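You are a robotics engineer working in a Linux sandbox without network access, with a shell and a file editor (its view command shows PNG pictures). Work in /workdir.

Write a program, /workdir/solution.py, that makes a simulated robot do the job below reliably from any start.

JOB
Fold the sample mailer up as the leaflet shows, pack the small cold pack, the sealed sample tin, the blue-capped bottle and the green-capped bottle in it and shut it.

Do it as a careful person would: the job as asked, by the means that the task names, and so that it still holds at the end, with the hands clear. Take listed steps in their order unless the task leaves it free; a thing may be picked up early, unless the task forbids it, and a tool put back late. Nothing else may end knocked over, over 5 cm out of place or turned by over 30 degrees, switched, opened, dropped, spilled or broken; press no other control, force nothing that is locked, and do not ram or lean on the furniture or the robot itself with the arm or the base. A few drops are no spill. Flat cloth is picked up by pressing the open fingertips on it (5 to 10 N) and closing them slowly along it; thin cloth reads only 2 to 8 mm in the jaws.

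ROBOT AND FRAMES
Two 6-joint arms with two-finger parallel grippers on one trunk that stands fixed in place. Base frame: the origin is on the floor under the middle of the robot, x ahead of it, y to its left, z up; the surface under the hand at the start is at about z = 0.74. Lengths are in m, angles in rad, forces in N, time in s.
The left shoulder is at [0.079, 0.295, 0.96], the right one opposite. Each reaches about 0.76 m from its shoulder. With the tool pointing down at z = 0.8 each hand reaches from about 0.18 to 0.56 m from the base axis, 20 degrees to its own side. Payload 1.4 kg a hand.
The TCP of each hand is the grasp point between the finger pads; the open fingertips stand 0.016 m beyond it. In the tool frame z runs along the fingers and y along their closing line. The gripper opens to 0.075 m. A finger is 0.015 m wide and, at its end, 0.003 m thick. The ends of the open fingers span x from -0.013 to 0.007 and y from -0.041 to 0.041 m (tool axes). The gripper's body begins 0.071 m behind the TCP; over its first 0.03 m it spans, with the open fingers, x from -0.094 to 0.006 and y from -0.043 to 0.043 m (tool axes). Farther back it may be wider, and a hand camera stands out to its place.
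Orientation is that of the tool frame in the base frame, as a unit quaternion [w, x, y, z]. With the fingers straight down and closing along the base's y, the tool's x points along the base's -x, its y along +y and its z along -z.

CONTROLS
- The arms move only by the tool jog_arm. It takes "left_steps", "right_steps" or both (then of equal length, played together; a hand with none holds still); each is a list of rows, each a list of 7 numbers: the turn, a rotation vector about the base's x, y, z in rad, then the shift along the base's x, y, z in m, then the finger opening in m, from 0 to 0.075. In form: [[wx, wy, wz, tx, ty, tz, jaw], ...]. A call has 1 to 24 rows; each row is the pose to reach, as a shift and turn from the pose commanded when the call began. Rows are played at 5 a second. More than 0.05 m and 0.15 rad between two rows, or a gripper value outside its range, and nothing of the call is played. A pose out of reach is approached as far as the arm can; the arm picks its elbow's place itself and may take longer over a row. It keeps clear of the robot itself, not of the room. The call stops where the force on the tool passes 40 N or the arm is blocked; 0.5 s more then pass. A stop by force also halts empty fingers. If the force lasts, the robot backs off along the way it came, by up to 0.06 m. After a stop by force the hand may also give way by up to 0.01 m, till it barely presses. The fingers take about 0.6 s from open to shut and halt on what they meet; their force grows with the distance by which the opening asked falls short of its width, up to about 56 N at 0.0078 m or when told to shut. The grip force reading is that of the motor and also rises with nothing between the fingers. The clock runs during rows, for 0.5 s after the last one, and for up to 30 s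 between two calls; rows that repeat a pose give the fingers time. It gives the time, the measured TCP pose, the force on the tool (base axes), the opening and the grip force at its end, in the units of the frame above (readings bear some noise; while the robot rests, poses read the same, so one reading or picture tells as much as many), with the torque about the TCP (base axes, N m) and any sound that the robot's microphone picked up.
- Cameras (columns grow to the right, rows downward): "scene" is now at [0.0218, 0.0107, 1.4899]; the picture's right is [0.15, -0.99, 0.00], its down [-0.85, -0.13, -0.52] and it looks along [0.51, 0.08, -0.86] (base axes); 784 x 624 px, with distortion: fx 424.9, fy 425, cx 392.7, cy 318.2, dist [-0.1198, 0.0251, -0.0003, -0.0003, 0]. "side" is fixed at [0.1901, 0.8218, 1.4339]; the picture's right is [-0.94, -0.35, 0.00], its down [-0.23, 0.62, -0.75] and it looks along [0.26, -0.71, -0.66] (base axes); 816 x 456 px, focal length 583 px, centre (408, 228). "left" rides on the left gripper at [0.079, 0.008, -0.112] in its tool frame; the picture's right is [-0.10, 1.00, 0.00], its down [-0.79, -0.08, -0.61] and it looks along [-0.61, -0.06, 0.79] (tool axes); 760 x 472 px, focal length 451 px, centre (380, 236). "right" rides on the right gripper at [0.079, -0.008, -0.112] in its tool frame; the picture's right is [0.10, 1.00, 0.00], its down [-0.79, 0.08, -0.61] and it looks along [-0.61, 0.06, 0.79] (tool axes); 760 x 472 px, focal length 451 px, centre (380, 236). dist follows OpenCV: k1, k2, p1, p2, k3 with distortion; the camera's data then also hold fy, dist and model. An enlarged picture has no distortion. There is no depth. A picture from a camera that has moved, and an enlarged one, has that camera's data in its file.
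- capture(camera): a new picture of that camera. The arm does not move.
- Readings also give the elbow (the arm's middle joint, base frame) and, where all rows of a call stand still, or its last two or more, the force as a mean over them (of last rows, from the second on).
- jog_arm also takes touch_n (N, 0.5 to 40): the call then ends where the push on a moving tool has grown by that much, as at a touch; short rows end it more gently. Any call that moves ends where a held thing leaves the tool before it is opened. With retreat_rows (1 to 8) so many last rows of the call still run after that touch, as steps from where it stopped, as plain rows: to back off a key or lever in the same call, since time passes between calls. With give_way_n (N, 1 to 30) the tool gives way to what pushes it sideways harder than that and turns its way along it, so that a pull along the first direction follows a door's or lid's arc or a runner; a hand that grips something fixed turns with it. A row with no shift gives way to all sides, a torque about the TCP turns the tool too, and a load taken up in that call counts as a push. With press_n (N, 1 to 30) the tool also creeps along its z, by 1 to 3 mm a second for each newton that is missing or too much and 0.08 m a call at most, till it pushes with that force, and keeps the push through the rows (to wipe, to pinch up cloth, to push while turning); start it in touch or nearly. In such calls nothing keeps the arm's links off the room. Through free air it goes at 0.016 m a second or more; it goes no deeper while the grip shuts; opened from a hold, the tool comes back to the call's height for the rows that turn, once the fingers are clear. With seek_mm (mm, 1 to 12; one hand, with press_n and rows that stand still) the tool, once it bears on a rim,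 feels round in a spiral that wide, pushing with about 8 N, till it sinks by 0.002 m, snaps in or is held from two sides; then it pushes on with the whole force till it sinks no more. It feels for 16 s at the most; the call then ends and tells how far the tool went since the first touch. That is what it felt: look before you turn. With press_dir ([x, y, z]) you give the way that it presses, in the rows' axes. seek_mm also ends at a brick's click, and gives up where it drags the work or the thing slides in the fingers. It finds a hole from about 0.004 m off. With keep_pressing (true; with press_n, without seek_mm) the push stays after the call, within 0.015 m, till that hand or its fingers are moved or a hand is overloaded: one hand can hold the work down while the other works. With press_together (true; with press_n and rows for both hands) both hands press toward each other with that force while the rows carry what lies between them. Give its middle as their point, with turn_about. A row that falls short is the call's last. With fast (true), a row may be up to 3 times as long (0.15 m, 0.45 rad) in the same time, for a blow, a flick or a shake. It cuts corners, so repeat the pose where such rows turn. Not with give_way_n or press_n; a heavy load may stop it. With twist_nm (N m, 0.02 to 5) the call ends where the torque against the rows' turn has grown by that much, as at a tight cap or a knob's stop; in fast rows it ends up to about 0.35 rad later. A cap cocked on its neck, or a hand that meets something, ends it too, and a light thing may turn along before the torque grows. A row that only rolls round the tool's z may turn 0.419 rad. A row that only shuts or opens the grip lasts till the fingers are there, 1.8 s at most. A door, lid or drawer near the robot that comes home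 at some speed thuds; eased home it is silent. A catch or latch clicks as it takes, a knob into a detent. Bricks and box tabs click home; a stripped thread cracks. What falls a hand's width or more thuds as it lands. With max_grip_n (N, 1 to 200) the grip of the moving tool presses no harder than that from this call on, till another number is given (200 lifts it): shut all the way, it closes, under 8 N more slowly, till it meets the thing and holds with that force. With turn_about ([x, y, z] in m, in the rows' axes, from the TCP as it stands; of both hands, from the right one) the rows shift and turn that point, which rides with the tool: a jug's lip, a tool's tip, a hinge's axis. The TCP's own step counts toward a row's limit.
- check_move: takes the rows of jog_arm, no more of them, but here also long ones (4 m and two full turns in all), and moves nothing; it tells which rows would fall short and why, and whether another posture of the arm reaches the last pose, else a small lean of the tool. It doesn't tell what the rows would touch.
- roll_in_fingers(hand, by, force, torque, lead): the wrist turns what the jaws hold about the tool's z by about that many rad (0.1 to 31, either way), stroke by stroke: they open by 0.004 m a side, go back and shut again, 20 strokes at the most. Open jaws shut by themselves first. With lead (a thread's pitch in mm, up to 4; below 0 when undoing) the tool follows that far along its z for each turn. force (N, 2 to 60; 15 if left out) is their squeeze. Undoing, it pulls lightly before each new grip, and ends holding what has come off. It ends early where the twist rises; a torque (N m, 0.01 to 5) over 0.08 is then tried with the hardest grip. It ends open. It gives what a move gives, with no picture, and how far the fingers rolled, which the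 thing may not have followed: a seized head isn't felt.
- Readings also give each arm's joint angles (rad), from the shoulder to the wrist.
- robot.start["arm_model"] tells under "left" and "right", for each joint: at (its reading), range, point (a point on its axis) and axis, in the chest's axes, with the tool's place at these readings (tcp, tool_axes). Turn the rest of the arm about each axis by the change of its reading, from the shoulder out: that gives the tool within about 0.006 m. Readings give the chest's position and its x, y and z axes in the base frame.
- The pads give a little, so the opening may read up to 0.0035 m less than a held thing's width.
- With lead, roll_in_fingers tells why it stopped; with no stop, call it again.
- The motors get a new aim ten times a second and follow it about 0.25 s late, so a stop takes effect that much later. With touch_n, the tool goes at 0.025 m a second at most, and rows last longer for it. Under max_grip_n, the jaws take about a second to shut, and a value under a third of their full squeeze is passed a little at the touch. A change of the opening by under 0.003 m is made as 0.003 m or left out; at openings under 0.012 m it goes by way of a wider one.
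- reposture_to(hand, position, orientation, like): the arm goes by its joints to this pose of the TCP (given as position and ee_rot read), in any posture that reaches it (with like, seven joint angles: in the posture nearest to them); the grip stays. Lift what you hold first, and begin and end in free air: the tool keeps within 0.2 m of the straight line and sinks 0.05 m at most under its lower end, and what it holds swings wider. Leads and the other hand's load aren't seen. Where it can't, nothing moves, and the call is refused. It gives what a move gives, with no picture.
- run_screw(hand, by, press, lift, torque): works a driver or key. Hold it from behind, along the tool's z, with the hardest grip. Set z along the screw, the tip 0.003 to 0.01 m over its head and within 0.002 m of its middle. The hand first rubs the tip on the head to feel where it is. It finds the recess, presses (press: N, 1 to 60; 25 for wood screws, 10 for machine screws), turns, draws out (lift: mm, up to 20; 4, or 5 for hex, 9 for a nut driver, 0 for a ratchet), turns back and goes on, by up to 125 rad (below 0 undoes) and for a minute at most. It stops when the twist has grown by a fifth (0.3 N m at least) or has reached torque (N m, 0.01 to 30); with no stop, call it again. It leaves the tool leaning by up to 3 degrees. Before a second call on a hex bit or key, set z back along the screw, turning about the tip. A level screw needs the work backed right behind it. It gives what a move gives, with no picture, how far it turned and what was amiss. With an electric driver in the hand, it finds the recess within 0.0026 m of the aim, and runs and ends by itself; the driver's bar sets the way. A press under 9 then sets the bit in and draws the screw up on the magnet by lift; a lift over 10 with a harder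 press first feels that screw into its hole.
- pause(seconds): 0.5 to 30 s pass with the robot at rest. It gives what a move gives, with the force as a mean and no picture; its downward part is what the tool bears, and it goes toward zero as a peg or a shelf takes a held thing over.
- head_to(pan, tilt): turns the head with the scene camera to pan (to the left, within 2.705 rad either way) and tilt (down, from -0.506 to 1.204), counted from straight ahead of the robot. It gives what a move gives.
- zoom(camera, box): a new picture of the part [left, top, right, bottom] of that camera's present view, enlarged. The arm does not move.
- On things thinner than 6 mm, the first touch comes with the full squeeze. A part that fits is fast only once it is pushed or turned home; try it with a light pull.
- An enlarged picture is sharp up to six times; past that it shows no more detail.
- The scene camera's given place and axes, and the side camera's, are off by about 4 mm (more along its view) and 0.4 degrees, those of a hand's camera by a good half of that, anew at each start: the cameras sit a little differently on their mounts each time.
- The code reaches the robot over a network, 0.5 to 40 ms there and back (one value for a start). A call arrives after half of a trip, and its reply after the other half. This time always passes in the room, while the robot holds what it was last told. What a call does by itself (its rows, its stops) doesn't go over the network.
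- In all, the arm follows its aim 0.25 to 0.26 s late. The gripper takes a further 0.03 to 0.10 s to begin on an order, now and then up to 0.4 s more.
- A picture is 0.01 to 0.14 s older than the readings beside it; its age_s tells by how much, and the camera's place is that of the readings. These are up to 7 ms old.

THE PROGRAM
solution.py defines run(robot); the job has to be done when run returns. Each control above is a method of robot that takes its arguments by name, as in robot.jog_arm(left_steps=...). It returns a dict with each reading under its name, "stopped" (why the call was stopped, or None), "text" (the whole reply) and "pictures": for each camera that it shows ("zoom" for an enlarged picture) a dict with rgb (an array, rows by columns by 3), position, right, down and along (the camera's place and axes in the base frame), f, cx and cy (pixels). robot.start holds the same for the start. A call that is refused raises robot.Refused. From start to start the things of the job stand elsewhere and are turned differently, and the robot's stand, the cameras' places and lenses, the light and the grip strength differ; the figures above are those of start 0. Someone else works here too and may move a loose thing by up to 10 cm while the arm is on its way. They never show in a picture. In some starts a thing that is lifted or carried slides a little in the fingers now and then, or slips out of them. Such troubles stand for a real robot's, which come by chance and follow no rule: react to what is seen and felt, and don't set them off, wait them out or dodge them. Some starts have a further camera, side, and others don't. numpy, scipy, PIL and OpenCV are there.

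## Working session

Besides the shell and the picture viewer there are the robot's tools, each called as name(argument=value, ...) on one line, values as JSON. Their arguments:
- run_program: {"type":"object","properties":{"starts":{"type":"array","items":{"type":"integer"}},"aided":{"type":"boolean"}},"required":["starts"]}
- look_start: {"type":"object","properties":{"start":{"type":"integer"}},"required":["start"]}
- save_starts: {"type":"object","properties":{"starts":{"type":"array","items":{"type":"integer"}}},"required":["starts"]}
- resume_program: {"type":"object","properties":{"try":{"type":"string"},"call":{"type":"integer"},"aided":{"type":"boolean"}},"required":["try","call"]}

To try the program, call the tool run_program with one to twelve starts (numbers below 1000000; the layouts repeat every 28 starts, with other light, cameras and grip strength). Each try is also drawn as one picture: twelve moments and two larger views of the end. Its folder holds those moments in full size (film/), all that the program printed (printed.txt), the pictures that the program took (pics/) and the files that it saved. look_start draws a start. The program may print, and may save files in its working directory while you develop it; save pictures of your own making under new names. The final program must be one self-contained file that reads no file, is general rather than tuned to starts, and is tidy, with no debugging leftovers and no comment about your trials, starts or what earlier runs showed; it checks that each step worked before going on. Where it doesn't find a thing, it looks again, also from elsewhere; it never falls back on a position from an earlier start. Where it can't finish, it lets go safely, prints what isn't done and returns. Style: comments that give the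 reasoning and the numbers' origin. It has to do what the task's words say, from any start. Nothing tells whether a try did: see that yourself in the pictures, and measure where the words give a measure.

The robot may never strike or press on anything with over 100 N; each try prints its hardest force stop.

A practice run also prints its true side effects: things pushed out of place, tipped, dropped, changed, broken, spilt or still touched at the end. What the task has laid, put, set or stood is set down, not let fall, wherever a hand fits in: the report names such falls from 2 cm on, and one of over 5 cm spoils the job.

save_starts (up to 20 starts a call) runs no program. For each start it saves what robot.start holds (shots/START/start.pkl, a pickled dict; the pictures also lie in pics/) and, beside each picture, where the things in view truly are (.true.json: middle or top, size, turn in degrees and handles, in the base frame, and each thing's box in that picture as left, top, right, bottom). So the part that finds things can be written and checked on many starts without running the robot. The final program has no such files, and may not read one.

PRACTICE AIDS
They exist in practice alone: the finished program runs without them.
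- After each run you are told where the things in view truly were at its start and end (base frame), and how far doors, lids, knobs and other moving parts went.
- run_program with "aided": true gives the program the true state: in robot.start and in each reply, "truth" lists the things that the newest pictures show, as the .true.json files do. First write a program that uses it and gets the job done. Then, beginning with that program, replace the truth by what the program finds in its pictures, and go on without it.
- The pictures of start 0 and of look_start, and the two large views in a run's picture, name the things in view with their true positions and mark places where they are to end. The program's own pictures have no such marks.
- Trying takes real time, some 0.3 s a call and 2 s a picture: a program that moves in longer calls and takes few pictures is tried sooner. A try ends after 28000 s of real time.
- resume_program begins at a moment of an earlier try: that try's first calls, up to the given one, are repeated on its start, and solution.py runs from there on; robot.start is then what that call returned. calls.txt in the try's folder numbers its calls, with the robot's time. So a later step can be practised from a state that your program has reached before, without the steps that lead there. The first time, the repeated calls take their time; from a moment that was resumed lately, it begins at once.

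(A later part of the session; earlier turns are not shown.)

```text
truly, at the end (base frame, m): sample mailer middle [0.338, 0.014, 0.742], turned -93.0 degrees; small cold pack middle [0.366, -0.478, 0.749], turned 7.0 degrees; sample mailer inside top [0.342, 0.014, 0.743], turned -93.0 degrees; sealed sample tin middle [0.403, -0.196, 0.751], turned -104.0 degrees; blue-capped bottle middle [0.513, 0.269, 0.753], turned -22.0 degrees; green-capped bottle middle [0.329, 0.329, 0.753], turned -68.0 degrees; sample mailer left inner wall middle [0.347, 0.221, 0.742], turned to 0.0 degrees (shut 90.0, open 0.0); sample mailer right inner wall middle [0.328, -0.193, 0.742], turned to 0.0 degrees (shut 90.0, open 0.0); sample mailer left wall top middle [0.345, 0.186, 0.742], turned to 0.0 degrees (shut 90.0, open 0.0); sample mailer right wall top middle [0.33, -0.158, 0.742], turned to -0.0 degrees (shut 90.0, open 0.0); sample mailer left outer wall middle [0.344, 0.15, 0.742], turned to -0.0 degrees (shut 90.0, open 0.0); sample mailer left front ear middle [0.258, 0.141, 0.742], turned to 0.0 degrees (shut 90.0, open 0.0); sample mailer right outer wall middle [0.332, -0.122, 0.742], turned to 0.0 degrees (shut 90.0, open 0.0); sample mailer left back ear middle [0.428, 0.134, 0.741], turned to 0.0 degrees (shut 90.0, open 0.0); sample mailer right front ear middle [0.247, -0.106, 0.742], turned to 0.0 degrees (shut 90.0, open 0.0); sample mailer right back ear middle [0.417, -0.114, 0.741], turned to 0.0 degrees (shut 90.0, open 0.0)
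truly, parts that move: sample mailer left wall top turns from 90 (shut) to 0 (open) degrees: 0 at the start, 0 to 0 on the way, 0 at the end; sample mailer left inner wall turns from 90 (shut) to 0 (open) degrees: 0 at the start, 0 to 0 on the way, 0 at the end; sample mailer right wall top turns from 90 (shut) to 0 (open) degrees: -0 at the start, -0 to -0 on the way, -0 at the end; sample mailer left outer wall turns from 90 (shut) to 0 (open) degrees: -0 at the start, -0 to -0 on the way, -0 at the end; sample mailer right inner wall turns from 90 (shut) to 0 (open) degrees: 0 at the start, 0 to 0 on the way, 0 at the end; sample mailer right outer wall turns from 90 (shut) to 0 (open) degrees: 0 at the start, 0 to 0 on the way, 0 at the end; sample mailer right back ear turns from 90 (shut) to 0 (open) degrees: 0 at the start, 0 to 0 on the way, 0 at the end; sample mailer left back ear turns from 90 (shut) to 0 (open) degrees: 0 at the start, 0 to 0 on the way, 0 at the end
1822, in run
    stages()
    ~~~~~~^^
  File "solution.py", line 1807, in stages
    print('==',n); S[n](); save_state(job,n)
                   ~~~~^^
  File "solution.py", line 840, in survey
    self.head = View(rig.call('capture', camera='scene')['pictures']['scene'])
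                     ~~~~~~~~^^^^^^^^^^^^^^^^^^^^^^^^^^^
  File "solution.py", line 258, in call
    a.read(reply)
    ~~~~~~^^^^^^^
  File "solution.py", line 136, in read
    self.q = np.array(reply[self.name + '_joint angles'])[JOINTS]
                      ~~~~~^^^^^^^^^^^^^^^^^^^^^^^^^^^^^
KeyError: 'left_joint angles'

start 41: the program ran to its end; ended at 4 s after 3 calls; force stops 0; side effects: none; picture: runs/071_start41/film.png
truly, at the start (base frame, m): sample mailer middle [0.316, -0.072, 0.741], turned -43.0 degrees; small cold pack middle [0.347, -0.351, 0.749], turned 126.0 degrees; sample mailer inside top [0.319, -0.069, 0.743], turned -43.0 degrees; sealed sample tin middle [0.453, -0.367, 0.751], turned 7.0 degrees; blue-capped bottle middle [0.252, 0.169, 0.753], turned -158.0 degrees; green-capped bottle middle [0.285, 0.329, 0.753], turned -34.0 degrees; sample mailer left back ear middle [0.284, 0.075, 0.741], turned to 0.0 degrees (shut 90.0, open 0.0); sample mailer left outer wall middle [0.217, 0.021, 0.741], turned to -0.0 degrees (shut 90.0, open 0.0); sample mailer left wall top middle [0.191, 0.046, 0.741], turned to -0.0 degrees (shut 90.0, open 0.0); sample mailer left inner wall middle [0.165, 0.07, 0.741], turned to -0.0 degrees (shut 90.0, open 0.0); sample mailer left lid wing middle [0.349, 0.132, 0.741], turned to 0.0 degrees (shut 90.0, open 0.0); sample mailer back wall middle [0.376, -0.009, 0.741], turned to -0.0 degrees (shut 90.0, open 0.0); sample mailer left front ear middle [0.168, -0.049, 0.741], turned to -0.0 degrees (shut 90.0, open 0.0); sample mailer right front ear middle [0.348, -0.219, 0.741], turned to -0.0 degrees (shut 90.0, open 0.0); sample mailer lid middle [0.434, 0.053, 0.741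], turned to -0.0 degrees (shut 90.0, open 0.0); sample mailer front wall middle [0.257, -0.135, 0.741], turned to 0.0 degrees (shut 90.0, open 0.0)
truly, at the end (base frame, m): sample mailer middle [0.316, -0.072, 0.741], turned -43.0 degrees; small cold pack middle [0.347, -0.351, 0.749], turned 126.0 degrees; sample mailer inside top [0.319, -0.069, 0.743], turned -43.0 degrees; sealed sample tin middle [0.453, -0.367, 0.751], turned 7.0 degrees; blue-capped bottle middle [0.252, 0.169, 0.753], turned -158.0 degrees; green-capped bottle middle [0.285, 0.329, 0.753], turned -34.0 degrees; sample mailer right front ear middle [0.348, -0.219, 0.741], turned to -0.0 degrees (shut 90.0, open 0.0); sample mailer right inner wall middle [0.467, -0.214, 0.741], turned to 0.0 degrees (shut 90.0, open 0.0); sample mailer right wall top middle [0.442, -0.189, 0.741], turned to 0.0 degrees (shut 90.0, open 0.0); sample mailer right outer wall middle [0.416, -0.165, 0.741], turned to -0.0 degrees (shut 90.0, open 0.0); sample mailer front wall middle [0.257, -0.135, 0.741], turned to 0.0 degrees (shut 90.0, open 0.0); sample mailer left lid wing middle [0.349, 0.132, 0.741], turned to 0.0 degrees (shut 90.0, open 0.0)
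truly, parts that move: sample mailer left back ear turns from 90 (shut) to 0 (open) degrees: 0 at the start, 0 to 0 on the way, 0 at the end; sample mailer left outer wall turns from 90 (shut) to 0 (open) degrees: -0 at the start, -0 to -0 on the way, -0 at the end; sample mailer left wall top turns from 90 (shut) to 0 (open) degrees: -0 at the start, -0 to -0 on the way, -0 at the end; sample mailer left inner wall turns from 90 (shut) to 0 (open) degrees: -0 at the start, -0 to -0 on the way, -0 at the end; sample mailer left lid wing turns from 90 (shut) to 0 (open) degrees: 0 at the start, 0 to 0 on the way, 0 at the end; sample mailer back wall turns from 90 (shut) to 0 (open) degrees: -0 at the start, -0 to -0 on the way, -0 at the end; sample mailer left front ear turns from 90 (shut) to 0 (open) degrees: -0 at the start, -0 to -0 on the way, -0 at the end; sample mailer right front ear turns from 90 (shut) to 0 (open) degrees: -0 at the start, -0 to -0 on the way, -0 at the end
1822, in run
    stages()
    ~~~~~~^^
  File "solution.py", line 1807, in stages
    print('==',n); S[n](); save_state(job,n)
                   ~~~~^^
  File "solution.py", line 840, in survey
    self.head = View(rig.call('capture', camera='scene')['pictures']['scene'])
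                     ~~~~~~~~^^^^^^^^^^^^^^^^^^^^^^^^^^^
  File "solution.py", line 258, in call
    a.read(reply)
    ~~~~~~^^^^^^^
  File "solution.py", line 136, in read
    self.q = np.array(reply[self.name + '_joint angles'])[JOINTS]
                      ~~~~~^^^^^^^^^^^^^^^^^^^^^^^^^^^^^
KeyError: 'left_joint angles'
```

```bash
cd /workdir && wc -l dev/*.py && cat dev/build.sh && cat dev/core.py
```

```text
    83 dev/blank.py
   363 dev/core.py
   353 dev/core_070.py
    25 dev/dbg.py
    68 dev/dry.py
    15 dev/e_cal.py
    52 dev/e_head.py
    61 dev/e_job.py
    11 dev/ed.py
    72 dev/geo.py
  1063 dev/job.py
   518 dev/job_065.py
   918 dev/job_068.py
  1013 dev/job_070.py
    74 dev/lib0.py
    22 dev/looks.py
    37 dev/model.py
    14 dev/mont.py
    18 dev/off.py
     9 dev/offj.py
     9 dev/pics.py
    48 dev/pnp.py
    17 dev/refit.py
   186 dev/see.py
    22 dev/sumlog.py
     4 dev/x.py
  5075 total
#!/bin/bash
cd /workdir; cat dev/core.py dev/model.py dev/blank.py dev/see.py dev/job.py dev/dbg.py dev/e_job.py "$@" > solution.py; python3 -m py_compile solution.py
import itertools
import re

import cv2
import numpy as np
from scipy.spatial.transform import Rotation

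TABLE = 0.74
BOARD = 0.003
SIDE = {'left': 1, 'right': -1}
UP = np.array([0.0, 0.0, 1.0])
DOWN = np.diag([-1.0, 1.0, -1.0])
TIP = np.array([0.0, 0.0, 0.016])


def rot(w):
    return cv2.Rodrigues(np.asarray(w, float))[0]


def rotvec(R):
    return Rotation.from_matrix(R).as_rotvec()


def rx(deg):
    return rot([np.radians(deg), 0, 0])


def ry(deg):
    return rot([0, np.radians(deg), 0])


def rz(deg):
    return rot([0, 0, np.radians(deg)])


def from_quat(q):
    return Rotation.from_quat([q[1], q[2], q[3], q[0]]).as_matrix()


def to_quat(R):
    x, y, z, w = Rotation.from_matrix(R).as_quat()
    return [float(w), float(x), float(y), float(z)]


def unit(v):
    v = np.asarray(v, float)
    return v / np.linalg.norm(v, axis=-1, keepdims=True)


def skew(v):
    return np.array([[0, -v[2], v[1]], [v[2], 0, -v[0]], [-v[1], v[0], 0]])


def orthonormal(M):
    u, _, v = np.linalg.svd(M)
    return u @ v


class Failed(Exception):
    """A step that can't be done."""


class Stopped(Failed):
    """A move that ended early."""


# ---------------------------------------------------------------- cameras

class View:
    """A picture with its camera; c is the camera's place, R its axes (right, down, along)."""

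    def __init__(self, pic):
        self.rgb = pic['rgb']
        self.c = np.array(pic['position'], float)
        self.R = orthonormal(np.array([pic['right'], pic['down'], pic['along']], float).T)
        self.f = np.array([pic['f'], pic.get('fy', pic['f'])])
        self.centre = np.array([pic['cx'], pic['cy']])
        self.dist = np.array(pic['dist'] if pic.get('dist') is not None else [0.0] * 5)

    def project(self, P, c=None, R=None):
        d = (np.asarray(P) - (self.c if c is None else c)) @ (self.R if R is None else R)
        u = d[..., :2] / np.maximum(d[..., 2:], 1e-3)
        if self.dist.any():
            # The tangential terms are worth under 0.2 px and are left out.
            r = np.minimum((u * u).sum(-1, keepdims=True), 2.5)
            u = u * (1 + r * (self.dist[0] + r * (self.dist[1] + r * self.dist[4])))
        return u * self.f + self.centre

    def on_plane(self, uv, z):
        d = u = (np.asarray(uv, float) - self.centre) / self.f
        for _ in range(8):
            r = (u * u).sum(-1, keepdims=True)
            u = d / (1 + r * (self.dist[0] + r * (self.dist[1] + r * self.dist[4])))
        ray = np.concatenate([u, np.ones_like(u[..., :1])], -1) @ self.R.T
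        return self.c + ray * (z - self.c[2]) / ray[..., 2:]

    def sample(self, image, uv, border=0):
        uv = (uv - 0.5).astype(np.float32)
        return cv2.remap(image, uv[..., 0], uv[..., 1], cv2.INTER_LINEAR, borderValue=border)


# ---------------------------------------------------------------- arms

JOINTS = [0, 1, 3, 4, 5, 6]
DEAD_BAND = np.array([0.0045, 0.016, 0.010, 0.008, 0.008, 0.007])
HOVER = np.array([0.01, 0, -0.06])
STIFFNESS = np.array([80.0, 80.0, 80.0, 10.0, 10.0, 10.0])


class Arm:
    def __init__(self, name, start):
        m = start['arm_model'][name]
        chest = np.array(start['chest position'])
        self.name, self.side = name, SIDE[name]
        self.q0 = np.array(m['at'])[JOINTS]
        self.limits = np.array(m['range'])[JOINTS]
        self.points = np.array(m['point'])[JOINTS] + chest
        self.axes = unit(np.array(m['axis'])[JOINTS])
        self.p0 = np.array(m['tcp']) + chest
        self.R0 = orthonormal(np.array(m['tool_axes']).T)
        # joint offsets, base shift and turn, camera shift and turn, sag of joints 2-4
        self.prior = np.array([0.03] * 6 + [0.015] * 3 + [0.008] * 3 + [0.003] * 3 + [0.005] * 3 + [0.006] * 3)
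        self.cal = np.zeros(21)
        self.sights = []
        self.lag = np.zeros(6)
        self.bias = np.zeros(6)
        self.jaw = 0.075
        self.push = np.zeros(6)
        self.laden = self.unsure = False
        self.read(start)
        self.cmd = self.p_read, self.R_read
        self.q_aim = self.q.copy()
        self.aim = self.pose()

    def read(self, reply):
        self.q = np.array(reply[self.name + '_joint angles'])[JOINTS]
        self.p_read = np.array(reply[self.name + '_position'])
        self.R_read = from_quat(reply[self.name + '_ee_rot'])
        self.width = reply[self.name + '_gripper_width']
        self.force = np.array(reply[self.name + '_wrist_force'])

    def chain(self, q):
        """The TCP's pose by the maker's model, and each joint's axis and point."""
        R, t = np.eye(3), np.zeros(3)
        axes, points = np.empty((6, 3)), np.empty((6, 3))
        for i in range(6):
            axes[i], points[i] = R @ self.axes[i], R @ self.points[i] + t
            R = R @ rot(self.axes[i] * (q[i] - self.q0[i]))
            t = points[i] - R @ self.points[i]
        return R @ self.p0 + t, R @ self.R0, axes, points

    def tip(self, q, cal=None):
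        """The true pose of the shut fingertips at the readings q, and its Jacobian."""
        cal = self.cal if cal is None else cal
        p, R, axes, points = self.chain(q + cal[:6])
        hand = p + R @ [-0.04, 0, -0.11]
        p = p + R @ TIP
        J = np.r_[np.cross(axes, p - points).T, axes.T]
        reach = np.cross(axes[1], [0, 0, -1.0])
        sag = J[:, 1:4] @ (cal[18:] * -10 * ((hand - points[1:4]) @ reach))
        B = rot(cal[9:12])
        p = self.points[0] + cal[6:9] + B @ (p + sag[:3] - self.points[0])
        return p, B @ rot(sag[3:]) @ R, J

    def pose(self):
        return self.tip(self.q)[:2]

    def solve(self, p, R, q=None):
        """Joint readings that put the fingertips at p, R, and by how much they miss it."""
        q = (self.q_aim if q is None else q).copy()
        low, high = self.limits[:, 0] + 0.06, self.limits[:, 1] - 0.06
        low[2] = 0.55
        for _ in range(40):
            x, Q, J = self.tip(q)
            e = np.r_[p - x, 0.1 * cv2.Rodrigues(R @ Q.T)[0].ravel()]
            if np.linalg.norm(e) < 1e-4:
                break
            J[3:] *= 0.1
            g = J.T @ e
            J[:, ((q <= low) & (g < 0)) | ((q >= high) & (g > 0))] = 0
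            d = np.linalg.solve(J.T @ J + 2e-5 * np.eye(6), J.T @ e)
            if np.abs(d).max() < 1e-4:
                break
            q = np.clip(q + d * min(1, 0.4 / np.abs(d).max()), low, high)
        return q, np.linalg.norm(e)

    def distance(self, points):
        """How far points are from the shoulder's upright axis."""
        return np.linalg.norm(points[..., :2] - self.points[0][:2], axis=-1)

    def holds(self, item):
        return abs(self.width - item.width) < 0.005

    def reaches(self, p, R):
        """Whether the pose can be had with the elbow bent enough to leave room for corrections."""
        # The plate that the arms stand on ends at x = 0.153, z = 0.893; the hand camera has to stay 2 cm off it.
        x, _, z = p + R @ [0.085, 0, -0.138]
        if x < 0.195 and z < 0.935:
            return False
        q, miss = self.solve(p, R, np.array([0.0, 0.6, 1.5, 0.5, 1.57, 0.0]))
        return miss < 0.001 and q[2] > 0.75

    def can_grasp(self, p, R):
        return all(self.reaches(x, R) for x in (p, p + 0.05 * UP, p + R @ HOVER + 0.012 * UP))

    def camera(self, mount, q, cal=None):
        cal = self.cal if cal is None else cal
        p, R, _ = self.tip(q, cal)
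        return p + R @ (mount[0] + cal[12:15]), R @ rot(cal[15:18]) @ mount[1]

    def mount(self, view):
        """The hand camera's stated pose in the frame of the fingertips."""
        return self.R_read.T @ (view.c - self.p_read) - TIP, self.R_read.T @ view.R

    def calibrate(self):
        def errors(cal):
            out = []
            for q, mount, c, R, root in self.sights:
                c1, R1 = self.camera(mount, q, cal)
                out.append(root @ np.r_[c1 - c, cv2.Rodrigues(R1 @ R.T)[0].ravel()])
            return np.array(out)
        for k in range(4):
            e = errors(self.cal)
            w = 1 / np.sqrt(1 + (e * e).sum(1) / 12) if k else np.ones(len(e))
            J = np.stack([(errors(self.cal + d) - e) / 1e-5 for d in 1e-5 * np.eye(21)], -1)
            J = (J * w[:, None, None]).reshape(-1, 21)
            self.cal -= np.linalg.solve(J.T @ J + np.diag(self.prior ** -2.0),
                                        J.T @ (e * w[:, None]).ravel() + self.cal / self.prior ** 2)
        self.q_aim = self.q.copy()
        self.aim = self.pose()
        return np.linalg.norm(errors(self.cal), axis=1)

    def command(self, p, R, force=None):
        """The pose to command so that the fingertips go to p, R and push with force."""
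        q, miss = self.solve(p, R)
        self.miss = max(getattr(self, 'miss', 0), miss)
        self.lag = np.clip(self.lag + 4 * (q - self.q_aim), -DEAD_BAND, DEAD_BAND)
        self.q_aim, self.aim = q, (p, R)
        q = q + self.lag + self.bias
        if force is not None:
            q = q + self.tip(self.q_aim)[2].T @ force / STIFFNESS
        return self.chain(np.clip(q, self.limits[:, 0] + 0.02, self.limits[:, 1] - 0.02))[:2]


class Rig:
    def __init__(self, robot):
        self.robot = robot
        self.reply = robot.start
        self.left, self.right = self.arms = [Arm(n, robot.start) for n in SIDE]
        self.clicks = 0

    def call(self, control, **arguments):
        try:
            reply = self.reply = getattr(self.robot, control)(**arguments)
        except self.robot.Refused as refusal:
            self.stop(refusal)
        for a in self.arms:
            a.read(reply)
        self.clicks += sum(line.count('click') for line in reply['text'].split('\n') if line.startswith('heard'))
        for line in reply['text'].split('\n'):  #dev
            if line and not line.startswith(('left_', 'right_', 'time', 'chest', 'head', 'left joints', 'right joints', 'stops so far')):  #dev
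                print('  reply:', line)  #dev
        return reply

    def stop(self, why):
        """Drop what was planned, so that the next move begins where the hands are."""
        for a in self.arms:
            a.q_aim, a.aim, a.push = a.q.copy(), a.pose(), np.zeros(6)
        raise Stopped(why)

    def pause(self, seconds=0.5):
        self.call('pause', seconds=seconds)

    def move(self, paths, speed=0.15, hold=0, **options):
        """paths: {arm: [(p, R, jaw, push), ...]}; the arms reach their n-th points together."""
        rows = {a: [] for a in paths}
        for k in range(max(len(p) for p in paths.values())):
            legs, n = {}, 1
            for a, path in paths.items():
                p, R, jaw, push = (*path[min(k, len(path) - 1)], None, None, None)[:4]
                p0, R0 = a.aim
                p = p0 if p is None else np.asarray(p, float)
                w = np.zeros(3) if R is None else rotvec(R @ R0.T)
                push = np.r_[[] if push is None else push, np.zeros(6)][:6]
                jaw = a.jaw if jaw is None else jaw
                legs[a] = p0, p - p0, R0, w, a.jaw if min(jaw, a.jaw) >= 0.012 else jaw, jaw, a.push, push
                n = max(n, np.linalg.norm(p - p0) / (0.2 * speed), np.linalg.norm(w) / 0.11,
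                        np.linalg.norm(push - a.push) / 3, abs(jaw - a.jaw) / 0.0125)
            n = int(np.ceil(n - 1e-6))
            for a, (p0, d, R0, w, j0, j1, f0, f1) in legs.items():
                for t in np.arange(1, n + 1) / n:
                    rows[a].append((*a.command(p0 + t * d, rot(t * w) @ R0, f0 + t * (f1 - f0)), j0 + t * (j1 - j0)))
                a.jaw, a.push = j1, f1
        for a in rows:
            rows[a] += rows[a][-1:] * hold
            if a.miss > 0.008:
                print('  miss', a.name, round(a.miss, 3), a.q_aim.round(2))
            a.miss = 0
        return self.play(rows, **options)

    def play(self, rows, **options):
        """Send rows of commanded poses, cut to the steps (0.05 m, 0.15 rad) and the 24 rows that a call takes."""
        fine = {a: [] for a in rows}
        last = {a: a.cmd for a in rows}
        for k in range(len(next(iter(rows.values())))):
            d = {a: (rows[a][k][0] - last[a][0], rotvec(rows[a][k][1] @ last[a][1].T)) for a in rows}
            n = int(max(max(np.linalg.norm(t) / 0.049, np.linalg.norm(w) / 0.147) for t, w in d.values())) + 1
            for a, (t, w) in d.items():
                fine[a] += [(last[a][0] + t * i / n, rot(w * i / n) @ last[a][1], rows[a][k][2]) for i in range(1, n + 1)]
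                last[a] = rows[a][k][:2]
        for k in range(0, len(next(iter(fine.values()))), 24):
            steps = {a.name + '_steps': [[*rotvec(R @ a.cmd[1].T).tolist(), *(p - a.cmd[0]).tolist(), float(np.clip(jaw, 0, 0.075))]
                                         for p, R, jaw in fine[a][k:k + 24]] for a in rows}
            reply = self.call('jog_arm', **steps, **options)
            short = max(map(float, re.findall(r'short by ([\d.]+) m', reply['text'])), default=0)
            for a in rows:
                a.cmd = fine[a][k:k + 24][-1][:2]
                a.unsure |= 'out of reach' in reply['text']
            if not reply['stopped'] and short < 0.01:
                continue
            print('  stopped:', [(a.q.round(2), a.force) for a in rows])  #dev
            # After a stop the robot takes the measured poses for the commanded ones.
            waiting = {a: a.cmd for a in self.arms if a not in rows}
            for a in self.arms if reply['stopped'] else rows:
                a.cmd, a.unsure = (a.p_read, a.R_read), True
            lost = re.search(r'row (\d+) \((\w+) hand\): the held thing left', reply['text'])
            if not lost or any(a.laden for a in self.arms if a.name == lost[2]):
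                self.stop(reply['stopped'] or 'a pose is out of reach')
            # A panel that slides out from between the fingers while it is folded is no loss.
            # The other hand takes up its push again, gently, and the move goes on.
            for a, (p, R) in waiting.items():
                w = rotvec(R @ a.R_read.T)
                self.play({a: [(a.p_read + t * (p - a.p_read), rot(t * w) @ a.R_read, a.jaw) for t in np.linspace(0.125, 1, 8)]})
            return self.play({a: fine[a][k + int(lost[1]):] or fine[a][-1:] for a in rows}, **options)

    def reposture(self, arm):
        """The one move that is given in absolute terms: after it the commanded pose is known for sure."""
        p, R = arm.chain(arm.q_aim)[:2]
        self.call('reposture_to', hand=arm.name, position=p.tolist(), orientation=to_quat(R), like=np.insert(arm.q_aim, 2, 0).tolist())
        arm.cmd, arm.unsure = (p, R), False

    def go(self, arm, p=None, R=None, jaw=None, push=None, **options):
        return self.move({arm: [(p, R, jaw, push)]}, **options)

    def settle(self, *arms, within=0.0015, tries=3):
        """Creep up on the aim: each joint that is off gets the full lead over its friction."""
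        for _ in range(tries):
            off = [a for a in arms if np.linalg.norm(a.pose()[0] - a.aim[0]) > within]
            if not off:
                return
            for a in off:
                e = a.q_aim - a.q
                want = np.where(np.abs(e) > 0.0015, np.sign(e) * DEAD_BAND, a.lag)
                same = want * a.lag > 0.5 * DEAD_BAND ** 2
                a.bias = np.clip(a.bias + np.where(same, 0.8, 0.4) * e, -0.06, 0.06)
                a.lag = want
            self.move({a: [(None, None, None, a.push)] for a in off}, hold=1)

    def track(self, arm, path, **options):
        """Follow a path point by point and lean into what holds the hand back."""
        for point in path:
            self.move({arm: [point]}, **options)
            arm.bias = np.clip(arm.bias + 0.6 * (arm.q_aim - arm.q), -0.06, 0.06)
```

```bash
cd /workdir && cat dev/e_job.py dev/x.py dev/dbg.py
```

```text
PEEK=True
DRY=os.getcwd()=='/tmp/dry'
def mine(n): return n[14:].replace('lid wing','wing').replace('tuck ','')
class Spy:
    """keeps the newest truth"""
    def __init__(s,r): s.r=r; s.last=r.start; s.n=0
    def __getattr__(s,k):
        v=getattr(s.r,k)
        if k in('start','Refused') or not callable(v): return v
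        def f(**a):
            s.last=v(**a); s.n+=1; return s.last
        return f
def _peek(self,p=None,half=130,cam='side',update=False,tag=''):
    if not PEEK: return
    rig=self.rig; v=getattr(rig,'sidev',None)
    if v is None or cam=='scene': cam,v,half='scene',self.head,half*0.65
    r=zoom_at(rig.robot,cam,v,self.box.at(0,0,30) if p is None else p,half)
    print('   truth',tag,tr(r))
Job.peek=_peek
_look=Job.look
def look(self,*panels,**k):
    box=self.box; panels=list(dict.fromkeys(box.loose+list(panels))); before=(box.origin.copy(),box.yaw,dict(box.angles))
    if DRY and hasattr(self,'edge'):
        self.nlook=getattr(self,'nlook',0)+1
        if hasattr(self,'planned'): box.origin,box.yaw=self.planned; box.origin=np.r_[box.origin[:2],TABLE]; del self.planned
        self.share=1
        for p in panels: box.angles[p]+=10*(0<=box.angles[p]<20 and p in('flap','front wall'))
        return None
    pic=_look(self,*panels,**k); r=self.rig.robot.last
    T={mine(t['name']):t['now'] for t in r.get('truth',[]) if 'now' in t}; m=[t for t in r.get('truth',[]) if t['name']=='sample mailer']
    err=f"err {((box.origin[:2]-m[0]['centre'][:2])*1000).round().astype(int)} {(box.yaw-m[0]['yaw']-90+180)%360-180:.1f}" if m else ''
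    print(f"LOOK t{self.rig.reply['time']:.0f}",box.origin[:2].round(3),round(box.yaw,1),f'q{self.share:.2f}',err,' '.join(f"{short('sample mailer '+p)}={box.angles[p]:.0f}/{T.get(p,float('nan')):.0f}" for p in panels),'|',' '.join(f"{short('sample mailer '+p)}={v:.0f}" for p,v in sorted(T.items()) if p not in panels and abs(v-box.angles[p])>3))
    self.nlook=getattr(self,'nlook',0)+1
    pickle.dump(dict(pic=r['pictures']['zoom'],shift=self.head_shift,turn=self.head_turn,backdrop=self.backdrop.astype(np.int8),before=before,after=(box.origin,box.yaw,dict(box.angles)),panels=panels,truth=r.get('truth'),q=[a.q for a in self.rig.arms]),open(f'look_{self.nlook:02d}.pkl','wb'))
    return pic
Job.look=look
def tip(a): return box.local(a.pose()[0]).round(1)
def begin(robot,path=None):
    global rig,L,R,job,box
    robot=Spy(robot)
    if path: job=load_state(robot,path)
    else:
        job=Job(robot)
        job.rig.sidev=View(robot.start['pictures']['side']) if 'side' in robot.start['pictures'] else None
    rig=job.rig; L,R=rig.arms; box=job.box
def stages(first=None,last=None):
    S=job.stages(); names=list(S)
    for n in names[names.index(first) if first else 0:names.index(last)+1 if last else None]:
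        print('==',n); S[n](); save_state(job,n)
import builtins, traceback
def print(*a,**k):
    if DRY: return builtins.print(*a,**k)
    with open('log.txt','a') as f: builtins.print(*a,**k,file=f)
def guard(f):
    def run(robot):
        try: f(robot); msg='DONE'
        except Failed as e: msg=f'FAILED {e}'
        except Exception: msg=traceback.format_exc()[-600:]
        print(msg); builtins.print(msg)
    return run
@guard
def run(robot):
    begin(robot)
    stages()

import pickle, os, glob
np.set_printoptions(precision=4, suppress=True, linewidth=200)
def save_state(obj, name):
    _reg()
    rig = getattr(obj, 'rig', obj); robot = rig.robot; rig.robot = None; rep = rig.reply; rig.reply = None
    pickle.dump(obj, open(f'state_{name}.pkl', 'wb')); rig.robot = robot; rig.reply = rep
    print('CHECKPOINT', name, 'time', rep['time'])
def load_state(robot, path):
    _reg()
    obj = pickle.load(open(path, 'rb')); rig = getattr(obj, 'rig', obj); rig.robot = robot; rig.reply = robot.start
    return obj
def zoom_at(robot, cam, view, P, half):
    u, v = view.project(P); H, W = view.rgb.shape[:2]; a = half; b = half * H / W
    u = np.clip(u, a, W - a); v = np.clip(v, b, H - b)
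    return robot.zoom(camera=cam, box=[int(u - a), int(v - b), int(u + a), int(v + b)])
def short(n): return ''.join(w[0] for w in n[14:].split()).upper() if n[14:] not in ('lid',) else 'lid'
def tr(r):
    t = r.get('truth', []); m = [x for x in t if x['name'] == 'sample mailer']
    return (f"{m[0]['centre']} y{m[0]['yaw'] + 90} t{m[0]['tilt']} " if m else '') + ' '.join(f"{short(x['name'])}={x['now']:.0f}" for x in sorted(t, key=lambda x: x['name']) if 'now' in x and abs(x['now']) > 0.6)
import sys, types
def _reg():
    m = types.ModuleType('devmod'); m.__dict__.update(globals()); sys.modules['devmod'] = m
    for v in list(globals().values()):
        if isinstance(v, type) and v.__module__ in ('<run_path>', 'devmod'): v.__module__ = 'devmod'
```

```bash
cd /workdir && cat dev/model.py dev/blank.py dev/see.py
```

```text
# ---------------------------------------------------------------- the mailer
def mirrored(half):
    return half + [(x, -y) for x, y in half[::-1] if y]


# name: parent, a point of the crease, the direction away from it, outline (flat blank, mm)
PANELS = {
    'base': (None, None, None, mirrored([(-54, 103.3), (54, 103.3)])),
    'front wall': ('base', (-54, 0), (-1, 0), mirrored(
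        [(-108.3, 0), (-109.8, 5.6), (-113.8, 9.6), (-119.3, 11.2), (-119.3, 100.2), (-54, 100.2)])),
    'back wall': ('base', (54, 0), (1, 0), mirrored([(54, 100.2), (118.6, 100.2)])),
    'lid': ('back wall', (118.6, 0), (1, 0), mirrored([(118.6, 91.6), (223, 91.6)])),
    'flap': ('lid', (223, 0), (1, 0), mirrored(
        [(223, 87.7), (262, 87.7), (270, 86.2), (277.6, 81.4), (282.4, 74.2), (284, 65.8)]))}
for name, s in SIDE.items():
    for part, parent, y, outline in (
            ('front ear', 'front wall', 100.2, [(-57.5, 100.2), (-117.1, 100.2), (-116, 124.8), (-101.6, 150), (-60.5, 150)]),
            ('back ear', 'back wall', 100.2, [(57.5, 100.2), (117.1, 100.2), (116, 124.8), (101.6, 150), (60.5, 150)]),
            ('outer wall', 'base', 103.3, [(-55.6, 103.3), (-55.6, 168.2), (55.6, 168.2), (55.6, 103.3)]),
            ('wall top', name + ' outer wall', 168.2, [(-52, 168.2), (-52, 175.1), (52, 175.1), (52, 168.2)]),
            ('inner wall', name + ' wall top', 175.1, [(-51.6, 175.1), (-47.8, 238), (47.8, 238), (51.6, 175.1)]),
            ('wing', 'lid', 91.6, [(121.3, 91.6), (124.3, 103), (128.3, 112), (134.2, 120.8), (142.2, 129.8), (153, 139),
                                 (166.6, 148.3), (198.3, 148.3), (218.8, 91.6)])):
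        PANELS[name + ' ' + part] = parent, (0, s * y), (0, s), [(x, s * y) for x, y in outline]


def panel_frames(angles):
    """For each panel (R, t): a point p of the flat blank lies at R p + t (mm, the mailer's frame)."""
    frames = {'base': (np.eye(3), np.zeros(3))}
    for name, (parent, point, away, _) in PANELS.items():
        if parent:
            R, t = frames[parent]
            pivot = np.array([*point, 1.5])
            Q = R @ rot(np.radians(angles.get(name, 0)) * np.array([away[1], -away[0], 0.0]))
            frames[name] = Q, R @ pivot + t - Q @ pivot
    return frames

# ---------------------------------------------------------------- the flat blank
OUTLINE = [
    [(-108.3, 0), (-109.8, 5.6), (-113.8, 9.6), (-119.3, 11.2), (-119.3, 100.2)],
    [(-117.1, 100.2), (-116, 124.8), (-101.6, 150), (-60.5, 150)],
    [(-55.6, 152), (-55.6, 168.7)], [(-51.9, 168.7), (-47.8, 237)],
    [(47.8, 237), (51.9, 168.7)], [(55.5, 168.7), (55.5, 152)],
    [(61.5, 150), (101.6, 150), (116, 124.8), (117.1, 100.2)],
    [(124.3, 103), (128.3, 112), (134.2, 120.8), (142.2, 129.8), (153, 139), (166.6, 148.3), (198.3, 148.3),
     (218.3, 93.3)],
    [(224.5, 87.7), (262, 87.7), (270, 86.2), (277.6, 81.4), (282.4, 74.2), (284, 65.8), (284, 0)],
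    [(17, 94.5), (40, 94.5), (40, 99), (17, 99), (17, 94.5)],
    [(-40, 94.5), (-17, 94.5), (-17, 99), (-40, 99), (-40, 94.5)]]


def outline_samples(step=3.0):
    P, N = [], []
    for k, line in enumerate(OUTLINE):
        for a, b in zip(np.array(line[:-1], float), np.array(line[1:], float)):
            length = np.linalg.norm(b - a)
            d = (b - a) / length
            n = max(1, int((length - 2) / step))
            for t in (np.arange(n) + 0.5) / n:
                p = a + d * (1 + t * (length - 2))
                for s in (1, -1):
                    P.append([p[0] / 1000, s * p[1] / 1000, BOARD])
                    N.append([-d[1], s * d[0], 0])
    return np.array(P), np.array(N)


EDGE_POINTS, EDGE_NORMALS = outline_samples()


def card_maps(rgb):
    """How card-coloured each pixel is (0 to 1), and where the robot's black parts hide the view."""
    f = cv2.GaussianBlur(rgb.astype(np.float32), (0, 0), 0.8)
    brown, light = f[..., 0] - 0.5 * (f[..., 1] + f[..., 2]), f.mean(2)
    card = brown > 0.6 * np.percentile(brown, 99)
    brown /= max(np.median(brown[card]), 1.0)
    box = np.ones((7, 7), np.uint8)
    dark = ((light < 0.5 * np.median(light[card])) & (brown < 0.3)).astype(np.uint8)
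    return np.clip(brown, 0, 1), cv2.dilate(cv2.morphologyEx(dark, cv2.MORPH_OPEN, box), box).astype(np.float32)


def fit_camera(view, P, N, radii=(60, 40, 25, 12, 6, 4, 3)):
    """The camera pose at which the edge points P (outward normals N) lie on the card's edges."""
    card, dark = card_maps(view.rgb)
    c, R = view.c, view.R
    for r in np.repeat(radii, 2):
        uv = view.project(P, c, R)
        along = view.project(P + 1e-3 * np.cross([0, 0, 1], N), c, R) - uv
        n = unit(np.c_[along[:, 1], -along[:, 0]] + 1e-9)
        n *= np.sign((n * (view.project(P + 1e-3 * N, c, R) - uv)).sum(1))[:, None]
        ds = max(0.5, r / 20)
        s = np.arange(-r - 2 * ds, r + 2.1 * ds, ds)
        line = uv[:, None] + s[None, :, None] * n[:, None]
        g, hidden = view.sample(card, line), view.sample(dark, line, 1) > 0
        cross = (g[:, :-1] >= 0.5) & (g[:, 1:] < 0.5) & ~hidden[:, :-1] & ~hidden[:, 1:]
        at = s[:-1] + ds * (g[:, :-1] - 0.5) / np.maximum(g[:, :-1] - g[:, 1:], 1e-6)
        ok = cross.any(1) & ((P - c) @ R[:, 2] > 0.03)
        y = at[np.arange(len(P)), np.argmin(np.where(cross, np.abs(at), 1e9), 1)][ok]
        J = np.stack([((view.project(P[ok], c + e[:3], rot(e[3:]) @ R) - uv[ok]) * n[ok]).sum(1) / 1e-5
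                      for e in 1e-5 * np.eye(6)], 1)
        w = np.ones(len(y))
        for _ in range(5):
            H = J.T @ (J * w[:, None])
            x = np.linalg.solve(H + r * r * np.diag([1e3] * 3 + [10.0] * 3), J.T @ (w * y))
            w = 1 / (1 + ((y - J @ x) / (r / 5)) ** 2) ** 2
        c, R = c + x[:3], rot(x[3:]) @ R
    seen = ~hidden.any(1)
    return c, R, H, int((np.abs(y) < 1.5).sum()), int(seen.sum())


def sight(view, arm, origin, Rm):
    mount = view.mount
    c, R, H, good, seen = fit_camera(view, origin + EDGE_POINTS @ Rm.T, EDGE_NORMALS @ Rm.T)
    print('sight', arm.name, good, seen, ((c - view.c) * 1000).round(1), np.degrees(rotvec(R @ view.R.T)).round(1))
    if good < 80 or good < 0.7 * seen:
        return False
    # The model's own scatter (0.6 mm, 0.002 rad at the hand) comes on top of the fit's.
    cov = 10 * np.linalg.inv(H + np.eye(6)) + np.diag([0.0006 ** 2] * 3 + [0.002 ** 2] * 3)
    arm.sights.append((arm.q.copy(), mount, c, R, np.linalg.cholesky(np.linalg.inv(cov)).T))
    return True

# ---------------------------------------------------------------- seeing

# Hues as (log red/green, log blue/green), less the green mat's: that takes out the camera's cast and the shadows.
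HUES = {'card': (0.29, -0.22), 'white': (0.13, 0.045), 'cyan': (-0.62, 0.35), 'blue': (-0.35, 0.63), 'green': (-0.62, -0.41)}


class Picture(View):
    """A view with maps (0 to 1) of where it shows the mat and each of the hues."""

    def __init__(self, pic):
        super().__init__(pic)
        f = cv2.GaussianBlur(self.rgb.astype(np.float32), (0, 0), 0.8) + 3
        green = f[..., 1] - np.maximum(f[..., 0], f[..., 2])
        tone = np.log(f / np.median(f[green >= min(0.6 * np.percentile(green, 96), green.max())], 0))
        self.light = tone[..., 1]
        hue = tone[..., ::2] - self.light[..., None]
        self.blue = hue[..., 1] - hue[..., 0]
        strength, angle = np.hypot(hue[..., 0], hue[..., 1]), np.arctan2(hue[..., 1], hue[..., 0])
        lit = np.clip((self.light + 0.85) / 0.2, 0, 1)
        self.maps = {'mat': np.clip(2.5 - strength / 0.035, 0, 1) * lit}
        for name, (a, b) in HUES.items():
            off = np.degrees(np.abs((angle - np.arctan2(b, a) + np.pi) % (2 * np.pi) - np.pi))
            half, spread = {'card': (0.18, 28), 'white': (0.07, 45)}.get(name, (0.25, 20))
            self.maps[name] = (np.clip(strength / half - 0.5, 0, 1) * np.clip(3.5 - 3 * off / spread, 0, 1)).astype(np.float32)
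        self.maps['white'] *= np.clip((self.light + 0.6) / 0.2, 0, 1) * (strength < 0.3)

    def from_above(self, image, z):
        return self.sample(image, self.project(np.dstack([GRID, np.full(GRID.shape[:2], z)])))

    def behind(self, backdrop):
        """For each pixel, what the backdrop holds where its ray meets the table's plane."""
        v, u = np.indices(self.light.shape, np.float32)
        rays = np.dstack([(u - self.centre[0]) / self.f[0], (v - self.centre[1]) / self.f[1], np.ones_like(u)]) @ self.R.T
        cells = (self.c[:2] + rays[..., :2] * (TABLE - self.c[2]) / np.minimum(rays[..., 2:], -1e-3) - GRID[0, 0]) / CELL
        cells = cells.clip(-1, 1000).astype(np.float32)
        return cv2.remap(backdrop, cells[..., 1], cells[..., 0], cv2.INTER_NEAREST, borderValue=BROWN)

    def card_evidence(self, backdrop):
        """1 where the picture shows card, -1 where it shows the mat or the leaflet, 0 where an arm may hide either."""
        behind, card = self.behind(backdrop), self.maps['card']
        return np.where(behind == FLOOR, 2 * card - 1, card * (behind != BROWN) - self.maps['mat'] - self.maps['white'] * (behind == PAPER))

    def cover(self, evidence, solids):
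        """The sum of the evidence under the outlines of these flat or convex solids."""
        outlines = [np.round(16 * (self.project(P) - 0.5).clip(-900, 1800)).astype(np.int32) for P in solids]
        mask = np.zeros(evidence.shape, np.uint8)
        for uv in outlines:
            cv2.fillConvexPoly(mask, cv2.convexHull(uv), 1, shift=4)
        return cv2.mean(evidence, mask)[0] * cv2.countNonZero(mask), mask


PAPER, BROWN, FLOOR = 1, -1, 2
CELL = 0.0025
GRID = np.dstack(np.meshgrid(np.arange(0.16, 0.9, CELL), np.arange(-0.64, 0.64, CELL), indexing='ij'))


def paint(mask, polygons, yaw, cell, value=1):
    """Fill polygons (mm), turned by yaw, around a cell of the grid."""
    for polygon in polygons:
        P = np.array(polygon, float) @ rz(yaw)[:2, :2].T / 1000 / CELL + cell
        cv2.fillPoly(mask, [np.round(16 * P[:, ::-1]).astype(np.int32)], value, shift=4)
    return mask


def stencil(polygons, yaw, size):
    return paint(np.zeros((size, size), np.uint8), polygons, yaw, size // 2).astype(np.float32)


def mean_under(image, mask):
    return cv2.filter2D(image, -1, mask / mask.sum(), borderType=cv2.BORDER_CONSTANT)


def climb(score, x, steps, rounds=5):
    """Pattern search for the top of score, from x, with steps that are halved each round."""
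    x, best = np.array(x, float), score(x)
    for k in range(rounds):
        for _ in range(12):
            before = best
            for step in np.diag(steps)[np.nonzero(steps)] / 2 ** k:
                for d in (step, -step):
                    while (trial := score(x + d)) > best:
                        x, best = x + d, trial
            if best == before:
                break
    return x, best


def find_blank(picture):
    card = picture.from_above(picture.maps['card'] - picture.maps['mat'], TABLE + BOARD)
    best = -1, None, None
    for yaw in range(-90, 270, 6):
        score = mean_under(card, stencil([p[3] for p in PANELS.values()], yaw, 241)) * (GRID[..., 0] < 0.65)
        if score.max() > best[0]:
            best = score.max(), np.r_[GRID.reshape(-1, 2)[score.argmax()], TABLE], yaw
    return best


def find_backdrop(picture, box, edge, sides):
    """On the grid, what shows in place of the mat: the floor, the leaflet's paper, or something as brown as card."""
    white, card = (picture.from_above(picture.maps[hue], TABLE) > 0.5 for hue in ('white', 'card'))
    x, y = GRID[..., 0], GRID[..., 1]
    # Nearer than x = 0.205 the robot's own stand hides the floor.
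    floor = (x > 0.205) & ((x < edge + 0.005) | (y < sides[0] + 0.005) | (y > sides[1] - 0.005))
    backdrop = np.where(floor, FLOOR, 0).astype(np.float32)
    # The bench behind the table is nearly as white as the leaflet.
    paper = white & (x > edge + 0.2) & (x < edge + 0.59) & (y > sides[0] + 0.03) & (y < sides[1] - 0.03)
    _, labels, stats, _ = cv2.connectedComponentsWithStats(paper.astype(np.uint8))
    for k, (_, _, width, _, _) in enumerate(stats):
        if k and width * CELL > 0.25:
            cv2.fillConvexPoly(backdrop, cv2.convexHull(cv2.findNonZero((labels == k).astype(np.uint8))), PAPER)
    blank = paint(np.zeros(white.shape, np.uint8), [p[3] for p in PANELS.values()], box.yaw, (box.origin[:2] - GRID[0, 0]) / CELL)
    clutter = card & (cv2.dilate(blank, np.ones((17, 17))) == 0)
    backdrop[(cv2.dilate(clutter.astype(np.uint8), np.ones((5, 5))) > 0) | (x >= edge + 0.59)] = BROWN
    return backdrop


def find_table(picture):
    """The x of the table's front edge and the y of its right and left edges."""
    mat = picture.from_above(picture.maps['mat'] * (picture.light > -0.3), TABLE) > 0.5
    x, y = GRID[mat.sum(1) * CELL > 0.2, 0, 0], GRID[0, mat.sum(0) * CELL > 0.1, 1]
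    if len(x) == 0 or len(y) == 0:
        raise Failed('the table was not found')
    return x.min(), (y.min(), y.max())


def rectangle(x0, x1, half):
    return [(x0, -half), (x1, -half), (x1, half), (x0, half)]


def circle(r):
    return [(r * np.cos(a), r * np.sin(a)) for a in np.linspace(0, 2 * np.pi, 20, endpoint=False)]


class Item:
    """A thing to pack; its x runs along it, toward a bottle's cap."""

    def __init__(self, name, size, parts, y, z=0):
        self.name, self.parts, self.y, self.z = name, parts, y, z
        self.length, self.width, self.height = np.array(size) / 1000
        self.round = self.length == self.width
        self.grip_z = min(0.4 * self.height, 0.009)
        self.centre, self.yaw = None, 0

    def solids(self, x, y, yaw, floor=TABLE):
        return [np.array([(*p, z) for p in outline for z in heights]) @ rz(yaw).T / 1000 + [x, y, floor] for _, outline, heights in self.parts]

    def hues(self, picture, backdrop):
        on_table = picture.behind(backdrop) == 0
        return [picture.maps[hue] * on_table for hue, _, _ in self.parts]

    def find(self, picture, backdrop, away=()):
        """Search the table for a patch of the thing's hues and size with none of them around it."""
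        hues = self.hues(picture, backdrop)
        tops = [picture.from_above(hue, TABLE + 0.8 * self.height) for hue in hues]
        own = np.clip(sum(tops), 0, 1)
        allowed = np.all([np.linalg.norm(GRID - other[:2], axis=-1) > 0.025 for other in away], 0)
        best = 0, None
        for yaw in range(0, 1 if self.round else 180 * len(self.parts), 15):
            masks = [stencil([outline], yaw, 61) for _, outline, _ in self.parts]
            ring = cv2.dilate(sum(masks), np.ones((17, 17))) - cv2.dilate(sum(masks), np.ones((11, 11)))
            shares = [mean_under(top, mask) for top, mask in zip(tops, masks)]
            score = (np.prod(shares, 0).clip(0) ** (1 / len(shares)) - 2 * mean_under(own, ring)) * allowed
            if score.max() > best[0]:
                best = score.max(), [*GRID.reshape(-1, 2)[score.argmax()], yaw]
        self.score = best[0]
        return best[0] > (0.4 if len(self.parts) > 1 else 0.6) and self.fit(picture, backdrop, best[1])

    def fit(self, picture, backdrop, pose):
        """Move the thing's outline from this pose on to its hues; it is there if they outweigh the mat's inside it."""
        evidence = np.clip(sum(self.hues(picture, backdrop)), 0, 1) - picture.maps['mat'] - picture.maps['card']
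        pose, total = climb(lambda v: picture.cover(evidence, self.solids(*v))[0], pose, [0.003, 0.003, 0 if self.round else 6], 4)
        self.fill = total / max(picture.cover(evidence, self.solids(*pose))[1].sum(), 1)
        if self.fill < 0.15:
            return False
        self.centre, self.yaw = np.array([*pose[:2], TABLE]), pose[2]
        return True


def the_items():
    def bottle(hue):
        return [('white', rectangle(-37, 22, 12.5), (1, 25)), (hue, rectangle(22, 37, 9.5), (3.5, 22.5))]
    return [Item('cold pack', (85, 50, 18), [('cyan', rectangle(-42, 42, 24.5), (1, 17))], 0),
            Item('tin', (50, 50, 22), [('white', circle(24), (22,))], 0, 18),
            Item('blue-capped bottle', (74, 26, 26), bottle('blue'), -57),
            Item('green-capped bottle', (74, 26, 26), bottle('green'), 57)]
```

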